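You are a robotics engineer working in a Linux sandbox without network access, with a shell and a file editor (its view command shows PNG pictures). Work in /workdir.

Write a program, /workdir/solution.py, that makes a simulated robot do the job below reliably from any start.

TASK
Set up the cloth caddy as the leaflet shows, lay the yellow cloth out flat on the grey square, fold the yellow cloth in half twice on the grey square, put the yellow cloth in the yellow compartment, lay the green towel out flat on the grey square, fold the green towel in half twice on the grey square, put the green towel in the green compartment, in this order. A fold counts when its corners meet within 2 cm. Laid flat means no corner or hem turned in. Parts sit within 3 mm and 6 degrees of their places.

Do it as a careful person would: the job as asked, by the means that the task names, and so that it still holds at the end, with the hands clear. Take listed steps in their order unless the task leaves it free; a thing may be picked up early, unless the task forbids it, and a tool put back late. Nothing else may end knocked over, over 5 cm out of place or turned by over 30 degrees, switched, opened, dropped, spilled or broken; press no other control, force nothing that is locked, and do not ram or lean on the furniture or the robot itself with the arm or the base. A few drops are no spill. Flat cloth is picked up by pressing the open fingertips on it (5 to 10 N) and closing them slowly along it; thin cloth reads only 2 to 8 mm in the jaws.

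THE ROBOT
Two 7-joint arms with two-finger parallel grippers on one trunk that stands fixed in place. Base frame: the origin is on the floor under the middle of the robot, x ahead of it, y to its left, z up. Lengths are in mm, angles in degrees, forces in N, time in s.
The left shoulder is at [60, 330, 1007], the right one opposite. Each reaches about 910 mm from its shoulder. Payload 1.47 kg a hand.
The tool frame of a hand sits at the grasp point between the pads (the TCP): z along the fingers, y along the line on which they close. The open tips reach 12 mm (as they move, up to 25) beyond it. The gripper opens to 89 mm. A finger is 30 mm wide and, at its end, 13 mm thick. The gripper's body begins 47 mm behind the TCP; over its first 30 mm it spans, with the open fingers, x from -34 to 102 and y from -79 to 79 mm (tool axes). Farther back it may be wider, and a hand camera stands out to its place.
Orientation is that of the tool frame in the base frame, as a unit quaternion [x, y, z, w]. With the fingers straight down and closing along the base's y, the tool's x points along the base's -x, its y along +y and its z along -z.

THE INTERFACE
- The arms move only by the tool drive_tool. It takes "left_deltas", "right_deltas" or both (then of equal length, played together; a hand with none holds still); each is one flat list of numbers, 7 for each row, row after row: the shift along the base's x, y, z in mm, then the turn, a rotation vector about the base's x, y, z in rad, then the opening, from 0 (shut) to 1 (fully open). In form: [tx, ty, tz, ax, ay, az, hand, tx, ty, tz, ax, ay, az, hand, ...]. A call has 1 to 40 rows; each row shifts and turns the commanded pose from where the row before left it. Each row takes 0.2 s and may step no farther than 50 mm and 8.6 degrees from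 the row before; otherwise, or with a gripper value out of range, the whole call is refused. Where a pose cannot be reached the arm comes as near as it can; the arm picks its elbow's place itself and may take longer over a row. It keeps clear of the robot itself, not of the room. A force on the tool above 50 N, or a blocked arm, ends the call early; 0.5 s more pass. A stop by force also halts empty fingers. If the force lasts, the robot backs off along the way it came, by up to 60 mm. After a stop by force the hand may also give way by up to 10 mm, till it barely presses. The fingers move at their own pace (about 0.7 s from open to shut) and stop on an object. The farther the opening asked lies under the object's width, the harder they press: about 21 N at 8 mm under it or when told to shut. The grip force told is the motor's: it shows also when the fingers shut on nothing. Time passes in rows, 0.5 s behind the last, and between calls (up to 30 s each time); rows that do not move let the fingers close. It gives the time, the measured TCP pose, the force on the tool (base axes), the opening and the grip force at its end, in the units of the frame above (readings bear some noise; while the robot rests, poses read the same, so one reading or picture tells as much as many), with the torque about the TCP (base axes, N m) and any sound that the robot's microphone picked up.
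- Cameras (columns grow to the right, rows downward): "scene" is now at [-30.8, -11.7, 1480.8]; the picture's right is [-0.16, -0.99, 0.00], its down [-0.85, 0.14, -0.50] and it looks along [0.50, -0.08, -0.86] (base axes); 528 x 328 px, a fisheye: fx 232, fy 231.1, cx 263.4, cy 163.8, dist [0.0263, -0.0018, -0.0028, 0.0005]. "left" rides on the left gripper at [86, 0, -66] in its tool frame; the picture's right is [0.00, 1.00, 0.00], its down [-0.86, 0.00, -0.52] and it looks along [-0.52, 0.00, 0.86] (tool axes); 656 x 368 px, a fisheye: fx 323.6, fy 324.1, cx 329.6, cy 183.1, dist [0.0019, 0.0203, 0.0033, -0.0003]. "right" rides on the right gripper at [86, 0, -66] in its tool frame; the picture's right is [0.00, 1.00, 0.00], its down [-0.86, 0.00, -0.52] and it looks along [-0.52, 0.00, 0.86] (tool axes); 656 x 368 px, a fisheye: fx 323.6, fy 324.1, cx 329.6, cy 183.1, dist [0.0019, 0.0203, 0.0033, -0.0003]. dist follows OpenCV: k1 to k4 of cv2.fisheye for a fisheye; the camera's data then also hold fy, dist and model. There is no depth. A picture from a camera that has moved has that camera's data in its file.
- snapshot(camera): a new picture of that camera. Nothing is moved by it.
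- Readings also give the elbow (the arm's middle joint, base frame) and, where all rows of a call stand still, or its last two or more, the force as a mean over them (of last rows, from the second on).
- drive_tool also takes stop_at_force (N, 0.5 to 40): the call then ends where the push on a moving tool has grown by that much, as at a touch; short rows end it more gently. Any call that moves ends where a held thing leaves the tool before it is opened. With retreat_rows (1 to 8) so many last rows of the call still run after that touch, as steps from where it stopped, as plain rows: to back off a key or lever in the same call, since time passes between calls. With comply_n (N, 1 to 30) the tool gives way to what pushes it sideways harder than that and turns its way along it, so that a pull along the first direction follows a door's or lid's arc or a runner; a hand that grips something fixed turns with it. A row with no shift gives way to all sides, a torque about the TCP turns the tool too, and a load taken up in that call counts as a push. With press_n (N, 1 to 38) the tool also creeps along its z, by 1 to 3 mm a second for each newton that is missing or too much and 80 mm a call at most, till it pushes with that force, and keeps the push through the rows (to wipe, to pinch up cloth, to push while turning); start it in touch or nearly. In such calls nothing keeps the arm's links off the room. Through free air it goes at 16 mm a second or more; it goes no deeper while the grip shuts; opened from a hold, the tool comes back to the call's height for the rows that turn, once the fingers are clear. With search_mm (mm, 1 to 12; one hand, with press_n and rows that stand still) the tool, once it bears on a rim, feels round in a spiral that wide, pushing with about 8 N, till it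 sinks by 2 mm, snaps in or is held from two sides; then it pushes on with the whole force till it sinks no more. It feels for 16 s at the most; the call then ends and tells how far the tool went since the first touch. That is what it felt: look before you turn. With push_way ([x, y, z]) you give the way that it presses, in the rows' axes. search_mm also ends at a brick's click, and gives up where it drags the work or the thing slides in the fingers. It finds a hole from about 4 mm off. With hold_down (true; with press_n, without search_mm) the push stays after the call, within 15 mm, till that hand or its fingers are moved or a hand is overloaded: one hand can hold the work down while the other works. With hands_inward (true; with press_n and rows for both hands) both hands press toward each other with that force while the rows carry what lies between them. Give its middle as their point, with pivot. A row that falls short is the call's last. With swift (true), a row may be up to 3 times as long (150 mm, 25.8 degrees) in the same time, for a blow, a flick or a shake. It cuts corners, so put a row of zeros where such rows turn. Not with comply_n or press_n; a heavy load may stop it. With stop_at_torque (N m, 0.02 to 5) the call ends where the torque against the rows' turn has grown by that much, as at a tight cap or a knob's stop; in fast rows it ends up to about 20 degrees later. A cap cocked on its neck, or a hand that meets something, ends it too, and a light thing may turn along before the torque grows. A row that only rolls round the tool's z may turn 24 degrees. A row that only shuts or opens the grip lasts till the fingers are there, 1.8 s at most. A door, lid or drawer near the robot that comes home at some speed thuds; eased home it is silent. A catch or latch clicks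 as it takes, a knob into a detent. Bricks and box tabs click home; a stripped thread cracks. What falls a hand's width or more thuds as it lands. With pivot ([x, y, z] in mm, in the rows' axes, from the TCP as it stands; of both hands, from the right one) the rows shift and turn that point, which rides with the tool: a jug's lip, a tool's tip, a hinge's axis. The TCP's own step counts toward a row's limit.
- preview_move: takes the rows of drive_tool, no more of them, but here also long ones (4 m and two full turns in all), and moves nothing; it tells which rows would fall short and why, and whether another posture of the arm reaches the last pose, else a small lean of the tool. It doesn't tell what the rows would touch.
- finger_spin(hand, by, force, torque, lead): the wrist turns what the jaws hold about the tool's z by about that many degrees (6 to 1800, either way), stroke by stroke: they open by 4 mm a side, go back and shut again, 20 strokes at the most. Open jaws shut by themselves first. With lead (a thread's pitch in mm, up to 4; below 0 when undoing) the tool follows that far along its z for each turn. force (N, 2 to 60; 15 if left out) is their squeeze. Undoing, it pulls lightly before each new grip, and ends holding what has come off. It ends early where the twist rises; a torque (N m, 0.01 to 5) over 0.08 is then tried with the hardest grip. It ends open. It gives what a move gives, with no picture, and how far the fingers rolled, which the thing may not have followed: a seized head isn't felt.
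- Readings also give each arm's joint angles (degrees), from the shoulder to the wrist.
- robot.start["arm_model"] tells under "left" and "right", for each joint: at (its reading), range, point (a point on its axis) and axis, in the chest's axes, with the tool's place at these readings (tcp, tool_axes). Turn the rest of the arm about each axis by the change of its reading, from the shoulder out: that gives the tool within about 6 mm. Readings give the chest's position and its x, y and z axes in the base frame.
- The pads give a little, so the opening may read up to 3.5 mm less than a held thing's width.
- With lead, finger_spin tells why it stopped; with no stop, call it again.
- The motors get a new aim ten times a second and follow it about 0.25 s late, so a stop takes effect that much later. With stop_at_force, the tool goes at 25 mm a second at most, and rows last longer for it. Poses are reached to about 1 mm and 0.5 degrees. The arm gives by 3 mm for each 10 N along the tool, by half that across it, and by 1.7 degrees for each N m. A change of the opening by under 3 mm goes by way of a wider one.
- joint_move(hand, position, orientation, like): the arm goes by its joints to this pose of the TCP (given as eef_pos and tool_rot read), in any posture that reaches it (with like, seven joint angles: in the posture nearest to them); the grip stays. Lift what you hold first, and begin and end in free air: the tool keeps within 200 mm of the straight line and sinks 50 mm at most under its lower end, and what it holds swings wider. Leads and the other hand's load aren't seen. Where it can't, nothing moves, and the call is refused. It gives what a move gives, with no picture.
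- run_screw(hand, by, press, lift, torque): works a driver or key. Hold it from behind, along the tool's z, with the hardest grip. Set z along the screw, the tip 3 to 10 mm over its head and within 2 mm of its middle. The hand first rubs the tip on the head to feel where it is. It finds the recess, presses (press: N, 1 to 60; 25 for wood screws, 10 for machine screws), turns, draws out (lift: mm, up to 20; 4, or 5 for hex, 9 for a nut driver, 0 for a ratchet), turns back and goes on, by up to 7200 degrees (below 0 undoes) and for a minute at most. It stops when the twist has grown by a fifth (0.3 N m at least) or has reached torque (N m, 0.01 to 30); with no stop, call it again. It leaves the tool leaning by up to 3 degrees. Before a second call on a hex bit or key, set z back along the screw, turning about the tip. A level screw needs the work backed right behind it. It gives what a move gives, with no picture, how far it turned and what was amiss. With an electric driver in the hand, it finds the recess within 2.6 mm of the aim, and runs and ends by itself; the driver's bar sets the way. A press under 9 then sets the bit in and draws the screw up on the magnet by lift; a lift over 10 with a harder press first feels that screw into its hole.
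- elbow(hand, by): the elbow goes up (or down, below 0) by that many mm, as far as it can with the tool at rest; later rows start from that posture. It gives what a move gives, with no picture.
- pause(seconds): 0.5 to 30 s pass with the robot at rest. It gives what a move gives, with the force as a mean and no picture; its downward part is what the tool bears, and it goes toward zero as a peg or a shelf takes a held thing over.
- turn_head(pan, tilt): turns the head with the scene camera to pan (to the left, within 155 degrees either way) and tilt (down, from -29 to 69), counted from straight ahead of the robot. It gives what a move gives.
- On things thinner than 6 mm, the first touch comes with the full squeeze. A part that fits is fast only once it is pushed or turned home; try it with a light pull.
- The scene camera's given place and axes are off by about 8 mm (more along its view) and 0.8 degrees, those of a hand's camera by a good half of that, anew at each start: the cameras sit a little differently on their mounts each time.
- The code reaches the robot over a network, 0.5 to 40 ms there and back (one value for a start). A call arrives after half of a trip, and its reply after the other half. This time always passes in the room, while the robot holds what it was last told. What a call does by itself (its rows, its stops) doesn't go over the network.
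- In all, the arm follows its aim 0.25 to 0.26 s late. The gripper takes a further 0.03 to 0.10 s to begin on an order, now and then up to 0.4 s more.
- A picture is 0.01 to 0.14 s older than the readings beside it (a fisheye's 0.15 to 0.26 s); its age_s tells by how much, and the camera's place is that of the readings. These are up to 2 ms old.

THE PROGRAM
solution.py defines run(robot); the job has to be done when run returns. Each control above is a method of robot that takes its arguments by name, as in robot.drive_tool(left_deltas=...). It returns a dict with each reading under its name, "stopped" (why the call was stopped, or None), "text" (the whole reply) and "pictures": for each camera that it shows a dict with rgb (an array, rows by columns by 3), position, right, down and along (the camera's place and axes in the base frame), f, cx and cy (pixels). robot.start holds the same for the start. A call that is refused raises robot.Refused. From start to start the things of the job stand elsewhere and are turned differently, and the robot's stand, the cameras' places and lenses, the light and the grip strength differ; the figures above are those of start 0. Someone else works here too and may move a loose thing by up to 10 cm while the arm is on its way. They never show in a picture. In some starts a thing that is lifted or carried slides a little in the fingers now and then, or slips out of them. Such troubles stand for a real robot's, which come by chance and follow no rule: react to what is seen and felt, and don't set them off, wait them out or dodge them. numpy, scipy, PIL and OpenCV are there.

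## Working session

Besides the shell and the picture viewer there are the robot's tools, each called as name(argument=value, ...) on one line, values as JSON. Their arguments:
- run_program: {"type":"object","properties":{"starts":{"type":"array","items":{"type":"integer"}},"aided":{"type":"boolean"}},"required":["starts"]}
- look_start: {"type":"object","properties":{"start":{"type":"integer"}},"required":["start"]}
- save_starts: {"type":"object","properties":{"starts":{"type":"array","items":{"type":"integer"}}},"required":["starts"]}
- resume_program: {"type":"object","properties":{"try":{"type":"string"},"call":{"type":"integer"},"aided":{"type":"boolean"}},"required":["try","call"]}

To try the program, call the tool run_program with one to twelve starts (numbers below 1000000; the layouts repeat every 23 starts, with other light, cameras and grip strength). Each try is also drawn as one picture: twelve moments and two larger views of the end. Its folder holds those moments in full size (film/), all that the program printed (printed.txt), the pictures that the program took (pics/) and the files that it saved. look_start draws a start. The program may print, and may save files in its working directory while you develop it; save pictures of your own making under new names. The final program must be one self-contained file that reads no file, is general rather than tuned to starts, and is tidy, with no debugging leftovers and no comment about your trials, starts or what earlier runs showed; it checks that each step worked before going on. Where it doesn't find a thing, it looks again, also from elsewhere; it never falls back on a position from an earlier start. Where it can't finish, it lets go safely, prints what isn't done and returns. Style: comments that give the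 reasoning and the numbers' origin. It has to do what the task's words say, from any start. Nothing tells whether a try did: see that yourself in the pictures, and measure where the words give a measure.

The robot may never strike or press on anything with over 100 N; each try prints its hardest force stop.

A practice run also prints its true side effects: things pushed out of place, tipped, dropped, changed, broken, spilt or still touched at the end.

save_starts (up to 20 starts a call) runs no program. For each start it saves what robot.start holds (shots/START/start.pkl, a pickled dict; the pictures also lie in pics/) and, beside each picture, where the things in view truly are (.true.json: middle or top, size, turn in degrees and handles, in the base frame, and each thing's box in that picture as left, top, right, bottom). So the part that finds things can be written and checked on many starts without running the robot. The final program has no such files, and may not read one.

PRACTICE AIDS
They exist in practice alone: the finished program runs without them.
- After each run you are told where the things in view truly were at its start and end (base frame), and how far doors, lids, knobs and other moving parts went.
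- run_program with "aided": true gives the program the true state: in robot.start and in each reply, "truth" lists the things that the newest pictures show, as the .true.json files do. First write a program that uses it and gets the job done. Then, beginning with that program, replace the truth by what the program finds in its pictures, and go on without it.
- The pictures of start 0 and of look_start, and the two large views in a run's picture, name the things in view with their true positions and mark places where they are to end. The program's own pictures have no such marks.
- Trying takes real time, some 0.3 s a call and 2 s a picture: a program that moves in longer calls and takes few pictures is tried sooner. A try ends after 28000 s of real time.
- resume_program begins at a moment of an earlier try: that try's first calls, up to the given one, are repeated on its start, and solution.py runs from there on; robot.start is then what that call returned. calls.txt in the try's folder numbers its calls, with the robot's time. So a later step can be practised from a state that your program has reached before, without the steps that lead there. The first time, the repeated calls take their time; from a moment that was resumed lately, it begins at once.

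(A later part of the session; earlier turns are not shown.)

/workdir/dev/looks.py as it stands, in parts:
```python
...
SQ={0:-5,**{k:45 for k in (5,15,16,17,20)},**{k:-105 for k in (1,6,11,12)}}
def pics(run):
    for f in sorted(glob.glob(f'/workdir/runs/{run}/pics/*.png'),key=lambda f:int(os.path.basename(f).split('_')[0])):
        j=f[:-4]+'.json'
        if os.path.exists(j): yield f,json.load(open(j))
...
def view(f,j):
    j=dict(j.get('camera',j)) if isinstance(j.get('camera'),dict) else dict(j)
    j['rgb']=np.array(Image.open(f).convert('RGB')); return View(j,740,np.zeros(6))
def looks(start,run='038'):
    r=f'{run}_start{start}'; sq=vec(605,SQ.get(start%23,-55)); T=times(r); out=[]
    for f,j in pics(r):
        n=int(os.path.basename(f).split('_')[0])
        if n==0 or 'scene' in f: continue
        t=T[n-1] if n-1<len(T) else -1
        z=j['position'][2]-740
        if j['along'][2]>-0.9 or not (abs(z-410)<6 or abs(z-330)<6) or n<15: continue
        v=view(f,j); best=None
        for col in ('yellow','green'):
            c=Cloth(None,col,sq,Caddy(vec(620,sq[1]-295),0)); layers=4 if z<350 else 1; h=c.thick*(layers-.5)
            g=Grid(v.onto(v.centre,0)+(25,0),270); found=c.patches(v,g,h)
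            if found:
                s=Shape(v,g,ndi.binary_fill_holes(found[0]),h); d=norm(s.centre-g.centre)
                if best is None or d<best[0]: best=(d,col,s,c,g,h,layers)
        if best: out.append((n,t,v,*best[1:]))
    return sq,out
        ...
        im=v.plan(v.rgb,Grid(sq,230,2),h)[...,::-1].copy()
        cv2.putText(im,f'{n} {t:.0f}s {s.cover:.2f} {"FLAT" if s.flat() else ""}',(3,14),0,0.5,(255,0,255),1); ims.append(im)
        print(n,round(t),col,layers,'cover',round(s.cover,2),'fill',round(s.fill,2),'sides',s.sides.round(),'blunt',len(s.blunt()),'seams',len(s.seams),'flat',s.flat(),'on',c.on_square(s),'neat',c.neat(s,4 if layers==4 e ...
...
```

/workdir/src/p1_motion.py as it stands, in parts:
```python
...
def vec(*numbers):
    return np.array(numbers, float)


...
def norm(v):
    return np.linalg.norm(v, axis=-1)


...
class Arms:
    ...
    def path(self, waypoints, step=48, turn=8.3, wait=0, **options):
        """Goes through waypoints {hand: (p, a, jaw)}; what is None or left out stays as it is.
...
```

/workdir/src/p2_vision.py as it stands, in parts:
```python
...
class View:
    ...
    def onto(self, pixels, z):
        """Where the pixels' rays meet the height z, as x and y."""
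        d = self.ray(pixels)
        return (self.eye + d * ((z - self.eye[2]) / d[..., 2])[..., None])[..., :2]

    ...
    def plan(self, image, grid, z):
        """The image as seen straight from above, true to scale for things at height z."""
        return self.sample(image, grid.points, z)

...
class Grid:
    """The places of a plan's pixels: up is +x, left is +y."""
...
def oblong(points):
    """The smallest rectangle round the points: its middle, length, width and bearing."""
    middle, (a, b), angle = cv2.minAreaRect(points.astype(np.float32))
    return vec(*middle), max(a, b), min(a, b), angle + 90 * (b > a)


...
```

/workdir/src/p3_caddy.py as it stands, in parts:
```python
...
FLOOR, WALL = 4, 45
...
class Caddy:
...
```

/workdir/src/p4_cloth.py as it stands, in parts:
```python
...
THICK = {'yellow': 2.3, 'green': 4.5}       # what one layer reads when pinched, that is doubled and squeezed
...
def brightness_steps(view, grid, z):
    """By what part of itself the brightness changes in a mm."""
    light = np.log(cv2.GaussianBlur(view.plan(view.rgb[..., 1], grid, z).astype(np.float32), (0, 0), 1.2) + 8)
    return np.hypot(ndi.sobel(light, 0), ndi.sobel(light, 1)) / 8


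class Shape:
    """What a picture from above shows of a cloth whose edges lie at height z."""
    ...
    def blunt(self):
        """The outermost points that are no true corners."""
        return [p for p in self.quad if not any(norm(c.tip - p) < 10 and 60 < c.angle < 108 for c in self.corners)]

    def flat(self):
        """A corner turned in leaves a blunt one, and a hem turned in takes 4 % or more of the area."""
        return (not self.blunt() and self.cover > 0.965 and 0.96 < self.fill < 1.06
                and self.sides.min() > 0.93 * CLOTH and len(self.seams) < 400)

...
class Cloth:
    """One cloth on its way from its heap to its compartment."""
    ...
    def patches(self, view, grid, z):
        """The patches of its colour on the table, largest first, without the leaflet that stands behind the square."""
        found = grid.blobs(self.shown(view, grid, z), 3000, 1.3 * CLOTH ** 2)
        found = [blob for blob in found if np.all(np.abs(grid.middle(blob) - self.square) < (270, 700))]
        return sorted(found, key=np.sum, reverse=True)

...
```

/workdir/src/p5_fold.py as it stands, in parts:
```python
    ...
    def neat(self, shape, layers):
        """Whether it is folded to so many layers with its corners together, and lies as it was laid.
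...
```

```bash
cd /workdir/dev; cat > kn.py <<'EOF'
import sys,pickle
from looks import *
start=int(sys.argv[1]); sq,out=looks(start); ims=[]
for n,t,v,col,s,c,g,h,layers in out:
    if layers!=1: continue
    b=s.blunt()
    print(start,n,round(t),col,'cover',round(s.cover,3),'fill',round(s.fill,2),'sides',s.sides.round(),'blunt',[(p-sq).round().tolist() for p in b],'seams',len(s.seams),'flat',s.flat())
    if s.cover>0.88 and b:
        for p in b[:2]:
            im=v.plan(v.rgb,Grid(p,45,0.5),h)[...,::-1].copy()
            im=cv2.resize(im,(180,180))
            cv2.putText(im,f'{n} {t:.0f}s {s.cover:.2f}',(3,14),0,0.5,(255,0,255),1); ims.append(im)
w=9; ims=ims[-27:]; ims+=[ims[0]*0]*(-len(ims)%w)
cv2.imwrite(f'/workdir/dev/kn{start}.png',np.vstack([np.hstack(ims[i:i+w]) for i in range(0,len(ims),w)]))
EOF
for s in 176 211 208; do python3 kn.py $s > kn$s.txt 2>&1 & done; wait; cat kn176.txt kn211.txt kn208.txt; python3 -c "
import cv2,numpy as np
cv2.imwrite('m.png',np.vstack([cv2.imread(f'kn{s}.png') for s in (176,211,208)]))"
```

```text
176 178 -1 yellow cover 0.381 fill 1.01 sides [173. 185. 111. 229.] blunt [[-118.0, 358.0]] seams 4108 flat False
176 191 -1 yellow cover 0.465 fill 1.05 sides [247. 142. 201. 164.] blunt [[-116.0, -64.0]] seams 2886 flat False
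176 217 -1 yellow cover 0.514 fill 1.16 sides [260. 124. 209. 226.] blunt [[-141.0, -159.0], [-154.0, -36.0]] seams 112 flat False
176 220 -1 yellow cover 0.506 fill 1.15 sides [260. 125. 209. 225.] blunt [[-140.0, -160.0], [-152.0, -36.0]] seams 192 flat False
176 245 -1 yellow cover 0.696 fill 1.05 sides [201. 272. 171. 272.] blunt [[163.0, 99.0], [151.0, -101.0]] seams 312 flat False
176 257 -1 yellow cover 0.45 fill 0.99 sides [218. 227.  89. 248.] blunt [[190.0, 74.0]] seams 1959 flat False
176 276 -1 yellow cover 0.991 fill 1.08 sides [271. 248. 268. 268.] blunt [[98.0, -129.0]] seams 10 flat False
176 288 -1 yellow cover 0.892 fill 1.07 sides [263. 265. 227. 251.] blunt [] seams 388 flat False
176 294 -1 yellow cover 0.43 fill 2.38 sides [310.  41. 305.  49.] blunt [[-11.0, 167.0], [-66.0, -138.0], [-104.0, -123.0]] seams 1150 flat False
176 311 -1 yellow cover 0.417 fill 2.26 sides [318.  29. 307.  63.] blunt [[-88.0, 178.0], [-153.0, -125.0]] seams 3490 flat False
176 326 -1 yellow cover 0.571 fill 2.16 sides [318.  23. 359. 108.] blunt [[181.0, 25.0], [-76.0, -158.0], [144.0, 126.0]] seams 314 flat False
176 330 -1 yellow cover 0.559 fill 2.21 sides [324.  28. 353.  97.] blunt [[168.0, 34.0], [-88.0, -151.0]] seams 300 flat False
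176 342 -1 yellow cover 0.424 fill 1.27 sides [151. 109. 173. 228.] blunt [[176.0, -69.0], [68.0, -82.0]] seams 539 flat False
176 347 -1 yellow cover 0.298 fill 1.65 sides [273.  98. 241.  20.] blunt [[-50.0, 191.0]] seams 1882 flat False
176 365 -1 yellow cover 0.433 fill 1.17 sides [187.  78. 287. 205.] blunt [[1.0, -2.0], [-129.0, -154.0]] seams 4084 flat False
176 368 -1 yellow cover 0.428 fill 1.19 sides [187.  76. 289. 204.] blunt [[3.0, -3.0], [-126.0, -153.0]] seams 3535 flat False
176 380 -1 yellow cover 0.412 fill 1.11 sides [244.  53. 300. 178.] blunt [[23.0, 65.0], [-80.0, -157.0]] seams 2916 flat False
176 397 -1 yellow cover 0.993 fill 1.09 sides [268. 275. 251. 259.] blunt [[155.0, 135.0], [-123.0, -87.0]] seams 5 flat False
176 420 -1 yellow cover 0.985 fill 1.09 sides [277. 267. 245. 262.] blunt [[117.0, 98.0], [-176.0, -99.0]] seams 0 flat False
176 442 -1 yellow cover 0.94 fill 1.06 sides [274. 273. 249. 243.] blunt [[-121.0, -92.0]] seams 112 flat False
176 465 -1 yellow cover 0.995 fill 1.08 sides [271. 274. 248. 266.] blunt [[-121.0, -99.0]] seams 0 flat False
176 477 -1 yellow cover 0.903 fill 1.15 sides [265. 251. 239. 223.] blunt [[-37.0, 35.0], [-70.0, 363.0]] seams 366 flat False
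176 482 -1 yellow cover 0.373 fill 1.67 sides [239.  59. 268.  78.] blunt [[1.0, 148.0], [-69.0, -81.0], [-128.0, -77.0]] seams 1318 flat False
176 498 -1 yellow cover 0.425 fill 1.2 sides [189.  92. 230. 178.] blunt [[-183.0, -131.0]] seams 4265 flat False
176 501 -1 yellow cover 0.415 fill 1.2 sides [189.  88. 232. 177.] blunt [[-176.0, -131.0], [-155.0, 100.0]] seams 4077 flat False
176 513 -1 yellow cover 0.392 fill 1.16 sides [189.  90. 221. 173.] blunt [[-8.0, -74.0], [-14.0, 146.0]] seams 3350 flat False
176 525 -1 yellow cover 0.355 fill 1.08 sides [194. 125. 175. 177.] blunt [[61.0, 28.0], [-50.0, 163.0]] seams 1968 flat False
176 530 -1 yellow cover 0.413 fill 1.47 sides [307.  87. 218.  98.] blunt [[-43.0, 172.0], [-143.0, -82.0], [-134.0, 136.0]] seams 1079 flat False
176 548 -1 yellow cover 0.419 fill 1.36 sides [305.  42. 248. 138.] blunt [[144.0, -133.0], [102.0, -133.0], [-1.0, 92.0]] seams 1991 flat False
176 562 -1 yellow cover 0.397 fill 1.13 sides [298.  53. 221. 171.] blunt [[88.0, -134.0], [1.0, 69.0]] seams 884 flat False
176 575 -1 yellow cover 0.41 fill 1.41 sides [287. 163. 243.  26.] blunt [[-32.0, 184.0], [-149.0, -19.0], [-51.0, 203.0]] seams 2815 flat False
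176 591 -1 yellow cover 0.382 fill 2.62 sides [356.  29. 331.  41.] blunt [[104.0, -179.0], [120.0, 152.0]] seams 2273 flat False
176 594 -1 yellow cover 0.372 fill 2.65 sides [356.  28. 330.  41.] blunt [[103.0, -180.0], [116.0, 150.0]] seams 2491 flat False
176 618 -1 yellow cover 0.359 fill 3.55 sides [312.  26. 323.  26.] blunt [[-116.0, 107.0], [43.0, -160.0]] seams 2974 flat False
176 621 -1 yellow cover 0.349 fill 2.21 sides [311.  70. 285.  22.] blunt [[-127.0, 107.0], [-12.0, -147.0]] seams 2438 flat False
176 647 -1 yellow cover 0.382 fill 1.0 sides [311. 217. 229.  28.] blunt [[-116.0, 120.0], [-186.0, -105.0]] seams 2644 flat False
176 650 -1 yellow cover 0.385 fill 1.04 sides [316. 214. 226.  25.] blunt [[-120.0, 123.0], [-179.0, -105.0]] seams 2468 flat False
176 662 -1 yellow cover 0.225 fill 1.6 sides [266.  77. 274.   3.] blunt [[-48.0, 223.0], [-50.0, 225.0]] seams 1080 flat False
176 680 -1 yellow cover 0.615 fill 1.03 sides [257. 114. 298. 242.] blunt [[53.0, 46.0], [-163.0, 154.0]] seams 1873 flat False
176 705 -1 yellow cover 0.773 fill 1.05 sides [231. 271. 182. 286.] blunt [[144.0, 135.0], [164.0, -96.0]] seams 1256 flat False
176 716 -1 yellow cover 0.681 fill 1.11 sides [222. 269. 149. 261.] blunt [[146.0, 126.0], [83.0, -86.0], [-113.0, 104.0]] seams 1153 flat False
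176 721 -1 yellow cover 0.38 fill 1.47 sides [205. 108. 232.  76.] blunt [[5.0, 158.0], [33.0, -45.0], [-74.0, -51.0]] seams 1479 flat False
176 737 -1 yellow cover 0.651 fill 1.3 sides [240. 249. 282.  66.] blunt [[-87.0, 119.0], [-123.0, -166.0]] seams 1571 flat False
176 740 -1 yellow cover 0.651 fill 1.31 sides [240. 249. 277.  67.] blunt [[-84.0, 121.0], [-121.0, -166.0], [-149.0, 110.0]] seams 1759 flat False
176 751 -1 yellow cover 0.414 fill 1.37 sides [212.  76. 226. 142.] blunt [[-27.0, 77.0], [-75.0, -130.0], [-146.0, -105.0]] seams 1878 flat False
176 756 -1 yellow cover 0.269 fill 1.24 sides [200. 128. 211.  38.] blunt [[9.0, -17.0], [-71.0, 170.0]] seams 1181 flat False
176 774 -1 yellow cover 0.43 fill 1.0 sides [208.  83. 271. 217.] blunt [[29.0, 14.0], [-68.0, -170.0]] seams 3335 flat False
176 778 -1 yellow cover 0.43 fill 1.0 sides [209.  82. 269. 218.] blunt [[31.0, 15.0], [-67.0, -169.0]] seams 2824 flat False
176 802 -1 yellow cover 0.374 fill 1.65 sides [307.  96. 265.  33.] blunt [[-205.0, -18.0], [-49.0, 196.0]] seams 2877 flat False
176 815 -1 yellow cover 0.216 fill 1.92 sides [251.  60. 224.  17.] blunt [[-31.0, 183.0], [-48.0, 185.0]] seams 2695 flat False
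176 832 -1 yellow cover 0.57 fill 1.08 sides [201. 106. 270. 265.] blunt [[82.0, 20.0], [-27.0, -149.0], [-129.0, -123.0], [-151.0, 146.0]] seams 4234 flat False
176 852 -1 yellow cover 0.511 fill 1.26 sides [150. 115. 237. 230.] blunt [[81.0, 38.0], [35.0, -105.0]] seams 4158 flat False
176 857 -1 yellow cover 0.439 fill 1.37 sides [232. 141. 200.  88.] blunt [[1.0, 190.0], [9.0, -42.0]] seams 3460 flat False
176 874 -1 yellow cover 0.453 fill 1.23 sides [240.  71. 272. 152.] blunt [[-62.0, -114.0], [-131.0, -129.0]] seams 3969 flat False
176 877 -1 yellow cover 0.452 fill 1.2 sides [242.  74. 272. 152.] blunt [[-57.0, -115.0], [-129.0, -129.0]] seams 3711 flat False
176 888 -1 yellow cover 0.35 fill 1.28 sides [199.  74. 267. 118.] blunt [[-35.0, 158.0], [-52.0, -41.0], [-125.0, -57.0], [-141.0, 210.0]] seams 3824 flat False
176 894 -1 yellow cover 0.376 fill 1.27 sides [261. 126. 227.  63.] blunt [[-151.0, -41.0]] seams 2657 flat False
176 910 -1 yellow cover 0.814 fill 1.13 sides [239. 187. 270. 250.] blunt [[187.0, -81.0], [-81.0, 76.0]] seams 1869 flat False
176 921 -1 yellow cover 0.789 fill 1.14 sides [219. 244. 215. 238.] blunt [[196.0, 129.0], [-118.0, 108.0], [11.0, 280.0]] seams 820 flat False
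176 926 -1 yellow cover 0.345 fill 3.26 sides [310.  21. 312.  31.] blunt [[-39.0, 171.0], [56.0, -124.0], [36.0, -133.0], [-67.0, 161.0]] seams 843 flat False
211 154 -1 yellow cover 0.373 fill 0.98 sides [148. 201. 136. 206.] blunt [] seams 4240 flat False
211 167 -1 yellow cover 0.463 fill 1.11 sides [262. 133. 226. 133.] blunt [[-133.0, -62.0], [-70.0, 154.0]] seams 2064 flat False
211 193 -1 yellow cover 0.697 fill 1.16 sides [266. 235. 278. 113.] blunt [[116.0, 139.0], [13.0, 185.0]] seams 512 flat False
211 205 -1 yellow cover 0.315 fill 1.78 sides [267.  79. 231.  42.] blunt [[152.0, 149.0], [34.0, -48.0], [116.0, 169.0]] seams 1734 flat False
211 223 -1 yellow cover 0.949 fill 1.09 sides [230. 264. 265. 271.] blunt [[109.0, 104.0]] seams 0 flat False
211 248 -1 yellow cover 0.952 fill 1.09 sides [238. 267. 254. 271.] blunt [[112.0, 113.0]] seams 0 flat False
211 262 -1 yellow cover 0.984 fill 1.09 sides [235. 271. 266. 274.] blunt [[137.0, 123.0]] seams 0 flat False
211 274 -1 yellow cover 0.407 fill 1.03 sides [181. 102. 308. 181.] blunt [[107.0, 159.0], [120.0, -21.0]] seams 1466 flat False
211 290 -1 yellow cover 0.735 fill 1.16 sides [275. 181. 269. 174.] blunt [[134.0, 141.0], [-30.0, -122.0]] seams 715 flat False
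211 319 -1 yellow cover 0.939 fill 1.08 sides [273. 252. 236. 267.] blunt [[-197.0, -95.0]] seams 846 flat False
211 331 -1 yellow cover 0.854 fill 1.1 sides [272. 248. 233. 222.] blunt [[-224.0, 65.0], [-72.0, 241.0]] seams 2240 flat False
211 346 -1 yellow cover 0.945 fill 1.09 sides [255. 261. 246. 266.] blunt [[-124.0, 125.0]] seams 281 flat False
211 358 -1 yellow cover 0.499 fill 1.03 sides [265. 243.  53. 271.] blunt [[-46.0, 127.0]] seams 1919 flat False
211 363 -1 yellow cover 0.303 fill 1.73 sides [241.  75. 273.  34.] blunt [[-30.0, 163.0], [-37.0, -78.0], [-109.0, -98.0], [-63.0, 171.0]] seams 869 flat False
211 379 -1 yellow cover 0.376 fill 1.38 sides [309.  30. 237. 144.] blunt [[123.0, 186.0], [96.0, -129.0], [13.0, 93.0]] seams 3539 flat False
211 395 -1 yellow cover 0.75 fill 1.04 sides [213. 257. 242. 223.] blunt [[62.0, 106.0]] seams 993 flat False
211 407 -1 yellow cover 0.39 fill 1.33 sides [213. 108. 192. 116.] blunt [[135.0, 106.0], [-36.0, -21.0], [32.0, 159.0]] seams 3463 flat False
211 422 -1 yellow cover 0.813 fill 1.13 sides [243. 190. 255. 250.] blunt [[36.0, -121.0]] seams 953 flat False
211 434 -1 yellow cover 0.758 fill 1.12 sides [218. 257. 211. 222.] blunt [[112.0, 179.0]] seams 1863 flat False
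211 439 -1 yellow cover 0.435 fill 2.01 sides [301.  95. 249.  39.] blunt [[-22.0, 169.0], [-139.0, -60.0]] seams 1503 flat False
211 460 -1 yellow cover 0.736 fill 1.19 sides [271. 137. 249. 230.] blunt [[158.0, -127.0], [30.0, -177.0], [-99.0, 36.0]] seams 59 flat False
211 483 -1 yellow cover 0.719 fill 1.12 sides [260. 146. 256. 238.] blunt [[20.0, -143.0], [-96.0, 85.0]] seams 283 flat False
211 505 -1 yellow cover 0.771 fill 1.13 sides [231. 214. 231. 235.] blunt [[137.0, -101.0], [-107.0, 88.0]] seams 157 flat False
211 528 -1 yellow cover 0.826 fill 1.09 sides [202. 264. 238. 258.] blunt [[78.0, -106.0], [-186.0, -123.0]] seams 282 flat False
211 540 -1 yellow cover 0.761 fill 1.13 sides [179. 238. 229. 266.] blunt [[93.0, -54.0]] seams 226 flat False
211 545 -1 yellow cover 0.345 fill 1.49 sides [280.  57. 263.  73.] blunt [[-18.0, -97.0], [-74.0, -100.0], [-102.0, 162.0]] seams 2061 flat False
211 561 -1 yellow cover 0.371 fill 3.48 sides [309.  50. 320.   3.] blunt [[-127.0, 198.0], [-103.0, -110.0], [-130.0, 199.0]] seams 5333 flat False
211 576 -1 yellow cover 0.472 fill 4.31 sides [348.  38. 349.  12.] blunt [[-21.0, -168.0], [-57.0, -155.0], [139.0, 134.0]] seams 795 flat False
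211 579 -1 yellow cover 0.477 fill 5.15 sides [364.  26. 347.  17.] blunt [[-60.0, -153.0]] seams 983 flat False
211 604 -1 yellow cover 0.45 fill 1.11 sides [220. 221. 329.  44.] blunt [[-157.0, -151.0], [-183.0, 177.0]] seams 3468 flat False
211 607 -1 yellow cover 0.447 fill 4.64 sides [363.  15. 344.  31.] blunt [[-154.0, -152.0], [-179.0, 191.0]] seams 3328 flat False
211 637 -1 yellow cover 0.794 fill 1.04 sides [246. 241. 267. 214.] blunt [[127.0, -105.0]] seams 1679 flat False
211 659 -1 yellow cover 0.879 fill 1.1 sides [217. 265. 261. 244.] blunt [[87.0, 122.0], [104.0, -94.0]] seams 227 flat False
211 682 -1 yellow cover 0.897 fill 1.07 sides [220. 268. 268. 254.] blunt [[97.0, 120.0], [105.0, -100.0]] seams 150 flat False
211 705 -1 yellow cover 0.863 fill 1.06 sides [214. 266. 251. 263.] blunt [[99.0, -110.0]] seams 186 flat False
211 716 -1 yellow cover 0.773 fill 1.07 sides [254. 248. 237. 198.] blunt [] seams 2038 flat False
211 731 -1 yellow cover 0.822 fill 1.08 sides [219. 254. 257. 231.] blunt [[-154.0, 123.0]] seams 8 flat False
211 743 -1 yellow cover 0.739 fill 1.16 sides [186. 264. 240. 202.] blunt [[44.0, 133.0], [-157.0, 123.0]] seams 385 flat False
211 748 -1 yellow cover 0.488 fill 1.32 sides [246. 123. 193. 138.] blunt [[-176.0, 27.0]] seams 922 flat False
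211 763 -1 yellow cover 0.569 fill 1.27 sides [276. 244. 241.  43.] blunt [[148.0, 152.0], [161.0, -124.0], [108.0, 167.0]] seams 1755 flat False
211 779 -1 yellow cover 0.796 fill 1.13 sides [268. 264. 267. 152.] blunt [[-17.0, 187.0], [-152.0, 118.0]] seams 2413 flat False
211 800 -1 yellow cover 0.977 fill 1.07 sides [267. 250. 266. 271.] blunt [[-103.0, -105.0]] seams 159 flat False
211 812 -1 yellow cover 0.882 fill 1.07 sides [244. 269. 243. 250.] blunt [[16.0, 34.0]] seams 221 flat False
211 817 -1 yellow cover 0.49 fill 1.66 sides [237. 136. 259.  60.] blunt [[-38.0, 187.0], [39.0, -37.0], [-79.0, -105.0], [-87.0, 153.0]] seams 1437 flat False
211 832 -1 yellow cover 0.761 fill 1.16 sides [253. 164. 279. 222.] blunt [[-81.0, -195.0], [-216.0, -102.0]] seams 226 flat False
211 835 -1 yellow cover 0.751 fill 1.15 sides [251. 167. 276. 221.] blunt [[-75.0, -193.0], [-214.0, -99.0]] seams 214 flat False
211 846 -1 yellow cover 0.727 fill 1.23 sides [245. 165. 249. 199.] blunt [[16.0, 102.0], [-77.0, -125.0], [-225.0, -53.0], [-163.0, 189.0]] seams 321 flat False
211 851 -1 yellow cover 0.526 fill 1.28 sides [168. 199. 227. 137.] blunt [[-79.0, -110.0], [-154.0, 104.0]] seams 169 flat False
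208 154 1933 yellow cover 0.364 fill 1.06 sides [130. 187. 133. 212.] blunt [[28.0, 246.0]] seams 4606 flat False
208 169 -1 yellow cover 0.416 fill 1.1 sides [217. 132. 201. 142.] blunt [[39.0, -120.0], [-91.0, -98.0], [-80.0, 103.0]] seams 3652 flat False
208 195 -1 yellow cover 0.792 fill 1.07 sides [278. 152. 272. 267.] blunt [] seams 1696 flat False
208 207 -1 yellow cover 0.748 fill 1.09 sides [265. 178. 270. 212.] blunt [[63.0, 227.0]] seams 1911 flat False
208 225 -1 yellow cover 0.41 fill 2.32 sides [277.  64. 335.  41.] blunt [[-80.0, 178.0], [-88.0, -99.0], [-142.0, -132.0]] seams 3641 flat False
208 240 -1 yellow cover 0.971 fill 1.03 sides [271. 273. 267. 257.] blunt [] seams 0 flat True
208 264 -1 yellow cover 0.984 fill 1.03 sides [275. 269. 268. 262.] blunt [] seams 0 flat True
208 280 -1 yellow cover 0.51 fill 1.08 sides [133. 275. 128. 274.] blunt [[-152.0, 62.0]] seams 0 flat False
208 338 -1 yellow cover 0.378 fill 1.31 sides [277. 131. 196.  75.] blunt [[56.0, -48.0], [-107.0, 140.0]] seams 3198 flat False
208 356 -1 yellow cover 0.665 fill 1.05 sides [271. 220. 266. 143.] blunt [] seams 762 flat False
208 381 -1 yellow cover 0.989 fill 1.05 sides [272. 263. 267. 267.] blunt [] seams 0 flat True
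208 404 -1 yellow cover 0.986 fill 1.04 sides [272. 265. 266. 267.] blunt [] seams 0 flat True
208 418 -1 yellow cover 0.509 fill 1.07 sides [128. 275. 136. 271.] blunt [] seams 0 flat False
208 459 -1 yellow cover 0.515 fill 1.37 sides [255. 149. 276.  90.] blunt [[-41.0, 179.0], [35.0, -65.0], [-112.0, 123.0]] seams 305 flat False
208 476 -1 yellow cover 0.711 fill 1.0 sides [227. 224. 239. 238.] blunt [[182.0, -112.0]] seams 16 flat False
208 487 -1 yellow cover 0.735 fill 1.09 sides [218. 229. 239. 220.] blunt [[63.0, 226.0]] seams 159 flat False
208 504 -1 yellow cover 0.68 fill 1.38 sides [236. 243. 239.  91.] blunt [[-115.0, 174.0], [59.0, 15.0], [-142.0, -122.0], [-184.0, 114.0]] seams 605 flat False
208 519 -1 yellow cover 0.841 fill 1.1 sides [270. 252. 237. 210.] blunt [[149.0, -148.0], [-95.0, -84.0]] seams 785 flat False
208 542 -1 yellow cover 0.961 fill 1.08 sides [256. 260. 260. 262.] blunt [[119.0, 107.0]] seams 342 flat False
208 553 -1 yellow cover 0.459 fill 1.07 sides [212.  78. 312. 199.] blunt [[138.0, 135.0], [116.0, -76.0]] seams 2566 flat False
208 569 -1 yellow cover 0.963 fill 1.07 sides [266. 254. 270. 255.] blunt [[109.0, -100.0]] seams 6 flat False
208 582 -1 yellow cover 0.971 fill 1.06 sides [270. 259. 270. 256.] blunt [[115.0, -105.0]] seams 33 flat False
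208 594 -1 yellow cover 0.869 fill 1.07 sides [254. 265. 222. 253.] blunt [[150.0, 144.0]] seams 1234 flat False
208 608 -1 yellow cover 0.785 fill 1.07 sides [277. 203. 275. 199.] blunt [[-30.0, 122.0]] seams 926 flat False
208 631 -1 yellow cover 0.907 fill 1.06 sides [270. 267. 231. 252.] blunt [[-167.0, 107.0]] seams 1076 flat False
208 653 -1 yellow cover 0.968 fill 1.11 sides [263. 250. 252. 267.] blunt [[129.0, -111.0], [-126.0, 122.0]] seams 0 flat False
208 675 -1 yellow cover 0.937 fill 1.1 sides [267. 266. 224. 263.] blunt [] seams 314 flat False
208 697 -1 yellow cover 0.974 fill 1.08 sides [267. 265. 247. 266.] blunt [[-121.0, 113.0]] seams 0 flat False
208 708 -1 yellow cover 0.447 fill 0.98 sides [268.  72. 233. 235.] blunt [[76.0, -51.0], [-15.0, 164.0]] seams 2100 flat False
208 714 -1 yellow cover 0.312 fill 1.4 sides [209. 117. 215.  76.] blunt [[-29.0, 185.0], [-2.0, -22.0], [-86.0, 134.0]] seams 1360 flat False
208 729 -1 yellow cover 0.407 fill 1.21 sides [183. 193. 255.  69.] blunt [[-150.0, -146.0], [-176.0, 108.0]] seams 3811 flat False
208 732 -1 yellow cover 0.4 fill 1.19 sides [185. 195. 259.  65.] blunt [[-149.0, -147.0], [-173.0, 111.0]] seams 2906 flat False
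208 744 -1 yellow cover 0.411 fill 1.1 sides [193. 211. 116. 197.] blunt [[46.0, 161.0], [23.0, -129.0], [-23.0, -23.0]] seams 2400 flat False
208 768 -1 yellow cover 0.917 fill 1.1 sides [214. 266. 266. 270.] blunt [[202.0, -40.0]] seams 31 flat False
208 779 -1 yellow cover 0.844 fill 1.15 sides [186. 268. 267. 234.] blunt [[55.0, 241.0], [189.0, 112.0]] seams 987 flat False
208 795 -1 yellow cover 0.958 fill 1.09 sides [236. 269. 264. 269.] blunt [[116.0, 98.0]] seams 0 flat False
208 806 -1 yellow cover 0.418 fill 0.86 sides [133. 158. 315. 224.] blunt [[128.0, 164.0], [156.0, 34.0], [-95.0, 153.0]] seams 2605 flat False
208 811 -1 yellow cover 0.319 fill 1.04 sides [190. 134.  99. 228.] blunt [[-90.0, -82.0]] seams 3082 flat False
208 826 -1 yellow cover 0.622 fill 1.11 sides [261. 136. 246. 205.] blunt [[-6.0, -192.0], [-135.0, -152.0], [-151.0, 94.0]] seams 1852 flat False
208 829 -1 yellow cover 0.619 fill 1.11 sides [259. 137. 244. 205.] blunt [[-1.0, -190.0], [-132.0, -150.0], [-150.0, 94.0]] seams 1985 flat False
208 854 -1 yellow cover 0.394 fill 1.44 sides [256. 138. 281.  26.] blunt [[-117.0, 161.0], [-15.0, -73.0], [-139.0, -135.0]] seams 4041 flat False
208 857 -1 yellow cover 0.383 fill 1.45 sides [257. 135. 279.  26.] blunt [[-13.0, -73.0], [-132.0, -136.0], [-136.0, 143.0]] seams 3145 flat False
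208 881 -1 yellow cover 0.886 fill 1.01 sides [239. 260. 270. 262.] blunt [[161.0, -104.0]] seams 1060 flat False
208 903 -1 yellow cover 0.946 fill 1.03 sides [258. 263. 268. 267.] blunt [[105.0, -127.0]] seams 16 flat False
208 914 -1 yellow cover 0.862 fill 1.06 sides [245. 259. 268. 224.] blunt [[164.0, 141.0]] seams 1996 flat False
208 931 -1 yellow cover 0.379 fill 1.33 sides [216. 138. 328.  58.] blunt [[-69.0, 157.0], [-37.0, -57.0], [-118.0, 187.0]] seams 3444 flat False
208 951 -1 yellow cover 0.948 fill 1.05 sides [261. 266. 271. 252.] blunt [] seams 285 flat False
208 974 -1 yellow cover 0.901 fill 1.04 sides [233. 265. 261. 266.] blunt [[125.0, 104.0], [110.0, -128.0]] seams 231 flat False
208 995 -1 yellow cover 0.782 fill 1.09 sides [258. 223. 254. 203.] blunt [[-60.0, -96.0]] seams 880 flat False
208 1017 -1 yellow cover 0.956 fill 1.08 sides [272. 253. 249. 266.] blunt [[-156.0, -119.0]] seams 0 flat False
208 1039 -1 yellow cover 0.968 fill 1.04 sides [260. 268. 266. 267.] blunt [] seams 0 flat True
208 1061 -1 yellow cover 0.953 fill 1.04 sides [271. 267. 250. 264.] blunt [] seams 206 flat False
```

View /workdir/dev/m.png

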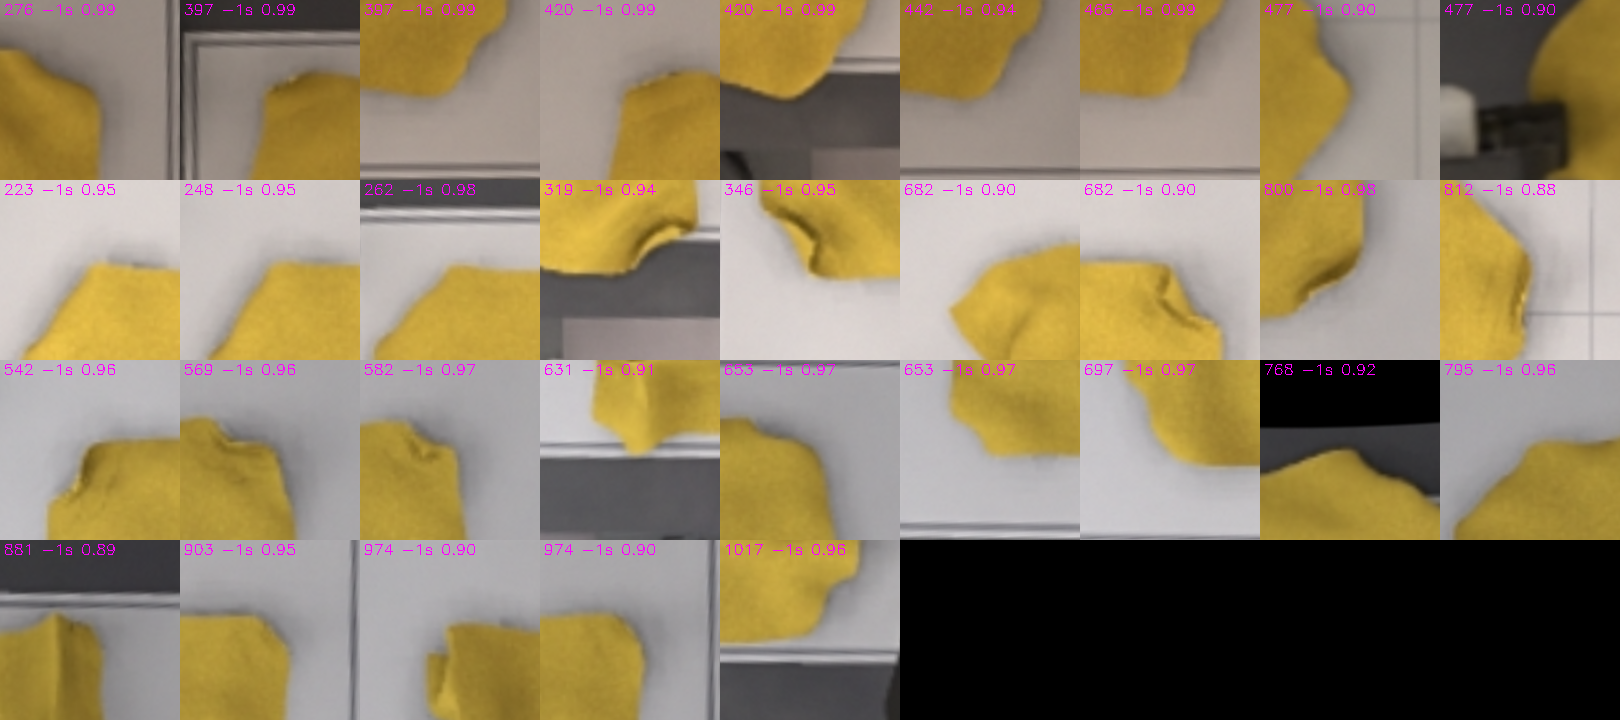

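```bash
cd /workdir/dev; nproc; cat > pk.py <<'EOF'
import sys
from looks import *
import looks as K
start=int(sys.argv[1]); r=f'038_start{start}'; sq=vec(605,SQ.get(start%23,-55)); line=[]
for f,j in pics(r):
    n=int(os.path.basename(f).split('_')[0])
    if n<15 or 'scene' in f: continue
    z=j['position'][2]-740
    if j['along'][2]>-0.9: continue
    if abs(z-280)<6 and n>150: line.append(f'{n}:STOWLOOK')
    if abs(z-330)>6 or n<150: continue
    v=view(f,j); best=None
    for col in ('yellow','green'):
        c=Cloth(None,col,sq,Caddy(vec(620,sq[1]-295),0)); h=c.thick*3.5
        g=Grid(v.onto(v.centre,0)+(25,0),150); found=c.patches(v,g,h)
        if found:
            s=Shape(v,g,ndi.binary_fill_holes(found[0]),h); d=norm(s.centre-g.centre)
            if best is None or d<best[0]: best=(d,col,s,c)
    if best and best[0]<70:
        d,col,s,c=best; _,l,w,t=oblong(s.outline)
        line.append(f'{n}:{col[0]} {l:.0f}x{w:.0f} s{(s.depths>19).sum()} {"neat" if c.neat(s,4) else "BAD"}')
print(start,' | '.join(line))
EOF
for s in 177 181 183 207 208 209 210 212 213 214; do python3 pk.py $s & done; wait; grep -n "hold_down" ../src/p*.py; grep -n "^WALL\|^INNER\|^FLOOR\|^SQUARE\|def covers" -A3 ../src/p3_caddy.py ../src/p2_vision.py | head -40; cat mock.py | head -70; cat t42.py
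```

```text
2
214 311:y 146x146 s0 neat | 329:STOWLOOK | 399:g 150x141 s52 neat | 417:STOWLOOK
183 237:y 143x143 s0 neat | 255:STOWLOOK | 325:g 150x144 s0 neat | 343:STOWLOOK
207 257:y 143x138 s0 neat | 276:STOWLOOK | 352:g 148x140 s0 neat | 370:STOWLOOK
213 323:y 143x141 s0 neat | 342:STOWLOOK | 411:g 150x141 s0 neat | 429:STOWLOOK
177 438:y 146x143 s1 neat | 456:STOWLOOK | 523:g 149x143 s0 neat | 541:STOWLOOK
210 342:y 141x133 s10 neat | 1054:y 139x137 s0 neat | 1072:STOWLOOK
209 254:y 142x137 s0 neat | 273:STOWLOOK | 343:g 148x139 s0 neat | 357:g 149x137 s0 neat | 377:STOWLOOK
208 294:y 144x139 s229 neat | 308:y 145x139 s11 neat | 324:y 147x139 s0 neat | 432:y 165x143 s38 BAD | 439:y 169x143 s69 BAD | 447:y 169x142 s91 BAD
181 274:y 140x139 s0 neat | 293:STOWLOOK | 366:g 151x138 s310 BAD | 373:g 151x139 s283 BAD | 381:g 152x140 s322 BAD | 506:g 149x141 s0 neat | 521:g 150x138 s21 neat | 540:STOWLOOK
212 351:y 145x143 s0 neat | 369:STOWLOOK | 441:g 159x156 s330 BAD | 449:g 160x158 s276 BAD | 456:g 162x158 s277 BAD | 550:g 156x147 s340 BAD | 557:g 156x147 s121 neat | 572:g 157x147 s0 BAD | 590:STOWLOOK
../src/p3_caddy.py:7:FLOOR, WALL = 4, 45
../src/p3_caddy.py:8:INNER = 89                                  # from a compartment's middle to its walls
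../src/p3_caddy.py-9-PATCH_AT, PATCH_HALF = 93.3, (79, 78)       # the compartments' coloured floors
../src/p3_caddy.py-10-SOCKET_AT, SOCKET_TOP = (70, -107), 32      # the sockets are on the outside of one long wall
../src/p3_caddy.py-11-DIVIDER_LONG, DIVIDER_HIGH = 178, 50
--
../src/p3_caddy.py:29:    def covers(self, xy, margin=0):
../src/p3_caddy.py-30-        """Whether xy lies within the outer walls, which measure 376 by 188."""
../src/p3_caddy.py-31-        d = xy - self.centre
../src/p3_caddy.py-32-        return (np.abs(d @ heading(self.turn)) < 188 + margin) & (np.abs(d @ heading(self.turn + 90)) < 94 + margin)
--
../src/p2_vision.py:116:SQUARE = 175    # half the grey square's side, as measured in the pictures
../src/p2_vision.py-117-
../src/p2_vision.py-118-
../src/p2_vision.py-119-def spot_square(view, near, reach):
import sys,glob,pickle,os,copy,numpy as np
sys.path.insert(0,'/workdir'); os.makedirs('/tmp/mock',exist_ok=True); os.chdir('/tmp/mock')
from solution import *
def snap(run,n): return pickle.load(open(glob.glob(f'/workdir/runs/{run}/snap_{n:03d}_*')[0],'rb'))
class Mock:
    class Refused(Exception): pass
    def __init__(s,sn,verbose=False): s.sn=sn; s.start=s.state=dict(sn['last']); s.v=verbose
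    def snapshot(s,camera): return dict(s.state,pictures={camera:s.sn['pic']})
    def turn_head(s,**k): return s.state
    def pause(s,**k): return s.state
    def joint_move(s,**k): return s.state
    def drive_tool(s,**k):
        st=s.state=dict(s.state,stopped=None)
        for h in BOTH:
            if h+'_deltas' not in k: continue
            rows=np.reshape(k[h+'_deltas'],(-1,7)); m=3 if k.get('swift') else 1
            assert len(rows)<=40 and norm(rows[:,:3]).max()<=50*m and np.degrees(norm(rows[:,3:6]).max())<=8.6*m and 0<=rows[:,6].min() and rows[:,6].max()<=1,rows
            p=np.array(st[h+'_eef_pos'],float); r=Rot.from_quat(st[h+'_tool_rot'])
            for row in rows: p=p+row[:3]; r=Rot.from_rotvec(row[3:6])*r
            if 'stop_at_force' in k or 'press_n' in k: p[2]=max(p[2],s.sn['level']+24)
            st[h+'_eef_pos']=p.tolist(); st[h+'_tool_rot']=r.as_quat().tolist(); st[h+'_opening']=max(rows[-1,6]*89,4); st[h+'_ft_force']=[0,0,k.get('press_n',0)]
            st['time']+=0.2*len(rows)+0.5
            if s.v: print(h,len(rows),(p-[0,0,s.sn['level']]).round(0),'tips',(p-[0,0,s.sn['level']]+TIP*r.apply(UP)).round(0),attitude_of(r,200).round(0),round(rows[-1,6]*89),{a:b for a,b in k.items() if 'deltas' not in a},'wrist',round(radius(h,p-WRIST*r.apply(UP))))
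        return st
def setup(run,n,colour,layers,sq,verbose=True):
    sn=snap(run,n); arms=Arms(Mock(sn,verbose)); arms.level=sn['level']; arms.mount={h:sn['mount'] for h in (L,R,'scene')}
    for h in BOTH: arms.sync(h)
    c=Cloth(arms,colour,vec(*sq),Caddy(vec(620,sq[1]-295),0)); v=View(sn['pic'],sn['level'],sn['mount']); z=c.thick*(layers-.5); g=Grid(v.eye[:2]+(25,0),270)
    return c,Shape(v,g,ndi.binary_fill_holes(c.patches(v,g,z)[0]),z)
from mock import *
import solution, traceback
def fake(c,width):
    m=c.arms.robot; old=m.drive_tool
    def drive(**k):
        st=old(**k)
        for h in BOTH:
            if h+'_deltas' in k and k[h+'_deltas'][-1]==0: st[h+'_opening']=width
        return st
    m.drive_tool=drive; c.unmoved=lambda s:True
def go(name,n,col,layers,w,f):
    c,s=setup('035_start148',n,col,layers,(605,-55),False); fake(c,w)
    try: print(name,f(c,s))
    except Failed as e: print(name,'Failed:',e)
go('neat2',34,'yellow',2,6,lambda c,s:(c.neat(s,2),c.fold_again(s)))
go('neat2g',87,'green',2,10,lambda c,s:(c.neat(s,2),c.fold_again(s)))
go('pack',92,'green',4,17,lambda c,s:(c.neat(s,4),c.smooth(s),c.draw_in(c.take_pack(s))))
go('smooth',70,'green',4,17,lambda c,s:(c.neat(s,4),c.smooth(s)))
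go('flat',32,'yellow',1,3,lambda c,s:(s.flat(),s.quad.round(),c.fold_once(s)))
go('drag',27,'yellow',1,3,lambda c,s:(s.flat(),c.astray(s),c.drag_in(s),c.place))
def far(c,s):
    c.caddy=Caddy(vec(600,60),0); c.within_reach=lambda *a:True; r=c.drag_in(s); return c.place
go('drag over',27,'yellow',1,3,far)
go('pair',29,'yellow',1,3,lambda c,s:(c.take_pair(c.best_pair(s)),c.spread(True)))
go('iron',32,'yellow',1,3,lambda c,s:c.iron(s,s.quad[0]))
go('unhook',29,'yellow',1,3,lambda c,s:(c.hooked(),c.unhook(R)))
go('look',29,'yellow',1,0,lambda c,s:(setattr(c,'place',s.centre+(0,100)),c.look().cover))
go('safe',29,'yellow',1,3,lambda c,s:(c.arms.grip(BOTH,0),let_go_safely(c.arms,c.square)))
go('fetch',29,'yellow',1,3,lambda c,s:(c.arms.grip([R],0),c.fetch_back()))
```

```bash
cd /workdir; sed -n 268,288p src/p4_cloth.py; grep -n "def oblong" -A12 src/p2_vision.py; cat dev/tidy.py; for d in $(ls runs | tail -40 | cut -d_ -f1 | sort -u); do echo $d $(ls -d runs/${d}_* | wc -l) $(stat -c %y $(ls -d runs/${d}_* | head -1)); done
```

```text
        def at_height(z):
            # A leaning finger, 30 wide, touches with its corner first.
            return {hand: (*tips_at(at(p, z + 15 * np.sin(np.radians(norm(a[1:])))), a), jaw)
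                    for hand, (p, a) in poses.items()}

        arms.path([at_height(90), at_height(heap)])
        arms.path([at_height(-10)], stop_at_force=3)
        arms.jaw.update(dict.fromkeys(poses, 0))
        widths = (*[jaw] * 3 * (len(poses) - 1), *np.arange(jaw - 9, 8, -11.5), 0, 0)
        closing = [[0] * 6 + [width / FULL_OPENING] for width in widths]
        arms.rows(dict.fromkeys(poses, closing), press_n=force, push_way=[0, 0, -1])
        stopped = arms.last['stopped']
        o = [arms.opening(hand) for hand in poses]; z = [arms.place(hand)[2] for hand in poses]; f = [arms.last[hand + '_ft_force'][2] for hand in poses]  #D
        arms.lift_off(poses, 10, force)
        log('  pinch', *poses, jaw, 'z', np.array(z), np.array([arms.place(hand)[2] for hand in poses]), 'f', f, 'open', o, [arms.opening(hand) for hand in poses])  #D
        return not stopped and all(arms.holds(hand) for hand in poses)

    def corner_pose(self, hand, corner, jaw, ridge=0, twist=0):
        """Where and how to pinch a corner, with both fingers just inside its two hems.

        ridge is the wanted angle of the gathered ridge to the corner's middle line, and twist the
108:def oblong(points):
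109-    """The smallest rectangle round the points: its middle, length, width and bearing."""
110-    middle, (a, b), angle = cv2.minAreaRect(points.astype(np.float32))
111-    return vec(*middle), max(a, b), min(a, b), angle + 90 * (b > a)
112-
113-
114-# ---------------------------------------------------------------- the square, and the cameras' mounts
115-
116-SQUARE = 175    # half the grey square's side, as measured in the pictures
117-
118-
119-def spot_square(view, near, reach):
120-    """The middle of the square: the place that is bright just inside all four sides, dark outside."""
import re,ast,sys,collections
src=''.join(open(f'/workdir/src/{p}.py').read() for p in 'p1_motion p2_vision p3_caddy p4_cloth p5_fold'.split())
out=''.join(l for l in src.splitlines(True) if not l.rstrip().endswith('#D'))
out=re.sub(r'\n\n\n+(?=    )','\n\n',out); out=re.sub(r'\n\n\n\n+','\n\n\n',out)
open('/workdir/solution.py','w').write(out)
tree=ast.parse(out)
loads=collections.Counter(n.id for n in ast.walk(tree) if isinstance(n,ast.Name) and isinstance(n.ctx,ast.Load))
attrs=collections.Counter(n.attr for n in ast.walk(tree) if isinstance(n,ast.Attribute) and isinstance(n.ctx,ast.Load))
stored={n.attr for n in ast.walk(tree) if isinstance(n,ast.Attribute) and isinstance(n.ctx,ast.Store)}
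print('attributes never read',[a for a in stored if not attrs[a]])
import builtins
glob=set(dir(builtins))
for n in tree.body:
    if isinstance(n,(ast.FunctionDef,ast.ClassDef)): glob.add(n.name)
    if isinstance(n,ast.Assign): glob|={t.id for t in ast.walk(n) if isinstance(t,ast.Name) and isinstance(t.ctx,ast.Store)}
    if isinstance(n,(ast.Import,ast.ImportFrom)): glob|={a.asname or a.name for a in n.names}
print('unused globals',[g for g in glob-set(dir(builtins)) if not loads[g]])
def funcs():
    for n in tree.body:
        if isinstance(n,ast.FunctionDef): yield n
        if isinstance(n,ast.ClassDef): yield from (m for m in n.body if isinstance(m,ast.FunctionDef))
methods={m.name for n in tree.body if isinstance(n,ast.ClassDef) for m in n.body if isinstance(m,ast.FunctionDef)}
print('unused methods',[m for m in methods if not attrs[m] and m!='__init__'])
for f in funcs():
    st={n.id for n in ast.walk(f) if isinstance(n,ast.Name) and isinstance(n.ctx,ast.Store)}|{n.arg for n in ast.walk(f) if isinstance(n,ast.arg)}|{n.name for n in ast.walk(f) if isinstance(n,(ast.FunctionDef,ast.ExceptHandler)) and n is not f and n.name}
    ld={n.id for n in ast.walk(f) if isinstance(n,ast.Name) and isinstance(n.ctx,ast.Load)}
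    if st-ld-{'_','self'}: print('unused in',f.name,st-ld-{'_','self'})
    if ld-st-glob: print('UNDEFINED in',f.name,ld-st-glob)
own={n.attr for n in ast.walk(tree) if isinstance(n,ast.Attribute) and isinstance(n.value,ast.Name) and n.value.id in('self','arms','shape','caddy','cloth','kind','corner','view','grid','divider')}
fields={n.target.id for n in ast.walk(tree) if isinstance(n,ast.AnnAssign)}
print('unknown attributes',own-stored-methods-fields)
print(len(out.splitlines()),'lines; longest',sorted(((len(l),i+1) for i,l in enumerate(out.splitlines())),reverse=True)[:8])
print([ (i+1,l) for i,l in enumerate(out.splitlines()) if re.search(r'\blog\(|pickle|imwrite|open\(|truth|#D|trial|\bstart \d',l)])
036 12 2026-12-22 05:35:49.316793031 +0000
037 12 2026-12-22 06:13:54.060871774 +0000
038 12 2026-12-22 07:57:17.649085576 +0000
999 10 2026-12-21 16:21:50.359499425 +0000
```

```bash
cd /workdir/dev; cat > sw.py <<'EOF'
from looks import *
L_={214:(329,417),183:(255,343),207:(276,370),213:(342,429),177:(456,541),210:(1072,),209:(273,377),181:(293,540),212:(369,590)}
ims=[]
for s,ns in L_.items():
    for k,n in enumerate(ns):
        f=glob.glob(f'/workdir/runs/038_start{s}/pics/{n:03d}_*.png')[0]; v=view(f,json.load(open(f[:-4]+'.json')))
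        col=('yellow','green')[k]; z=FLOOR+3*THICK[col]; g=Grid(v.eye[:2],100,1)
        im=v.plan(v.rgb,Grid(v.eye[:2],100,0.75),z)[...,::-1].copy(); im=cv2.resize(im,(260,260))
        st=cv2.resize(np.clip(brightness_steps(v,g,z)/0.08*255,0,255).astype(np.uint8),(260,260))
        cv2.putText(im,f'{s} {col}',(3,14),0,0.5,(255,0,255),1)
        ims.append(np.vstack([im,np.dstack([st]*3)]))
w=6; ims+=[ims[0]*0]*(-len(ims)%w)
cv2.imwrite('m.png',np.vstack([np.hstack(ims[i:i+w]) for i in range(0,len(ims),w)]))
EOF
python3 sw.py
```

```text
(no output)
```

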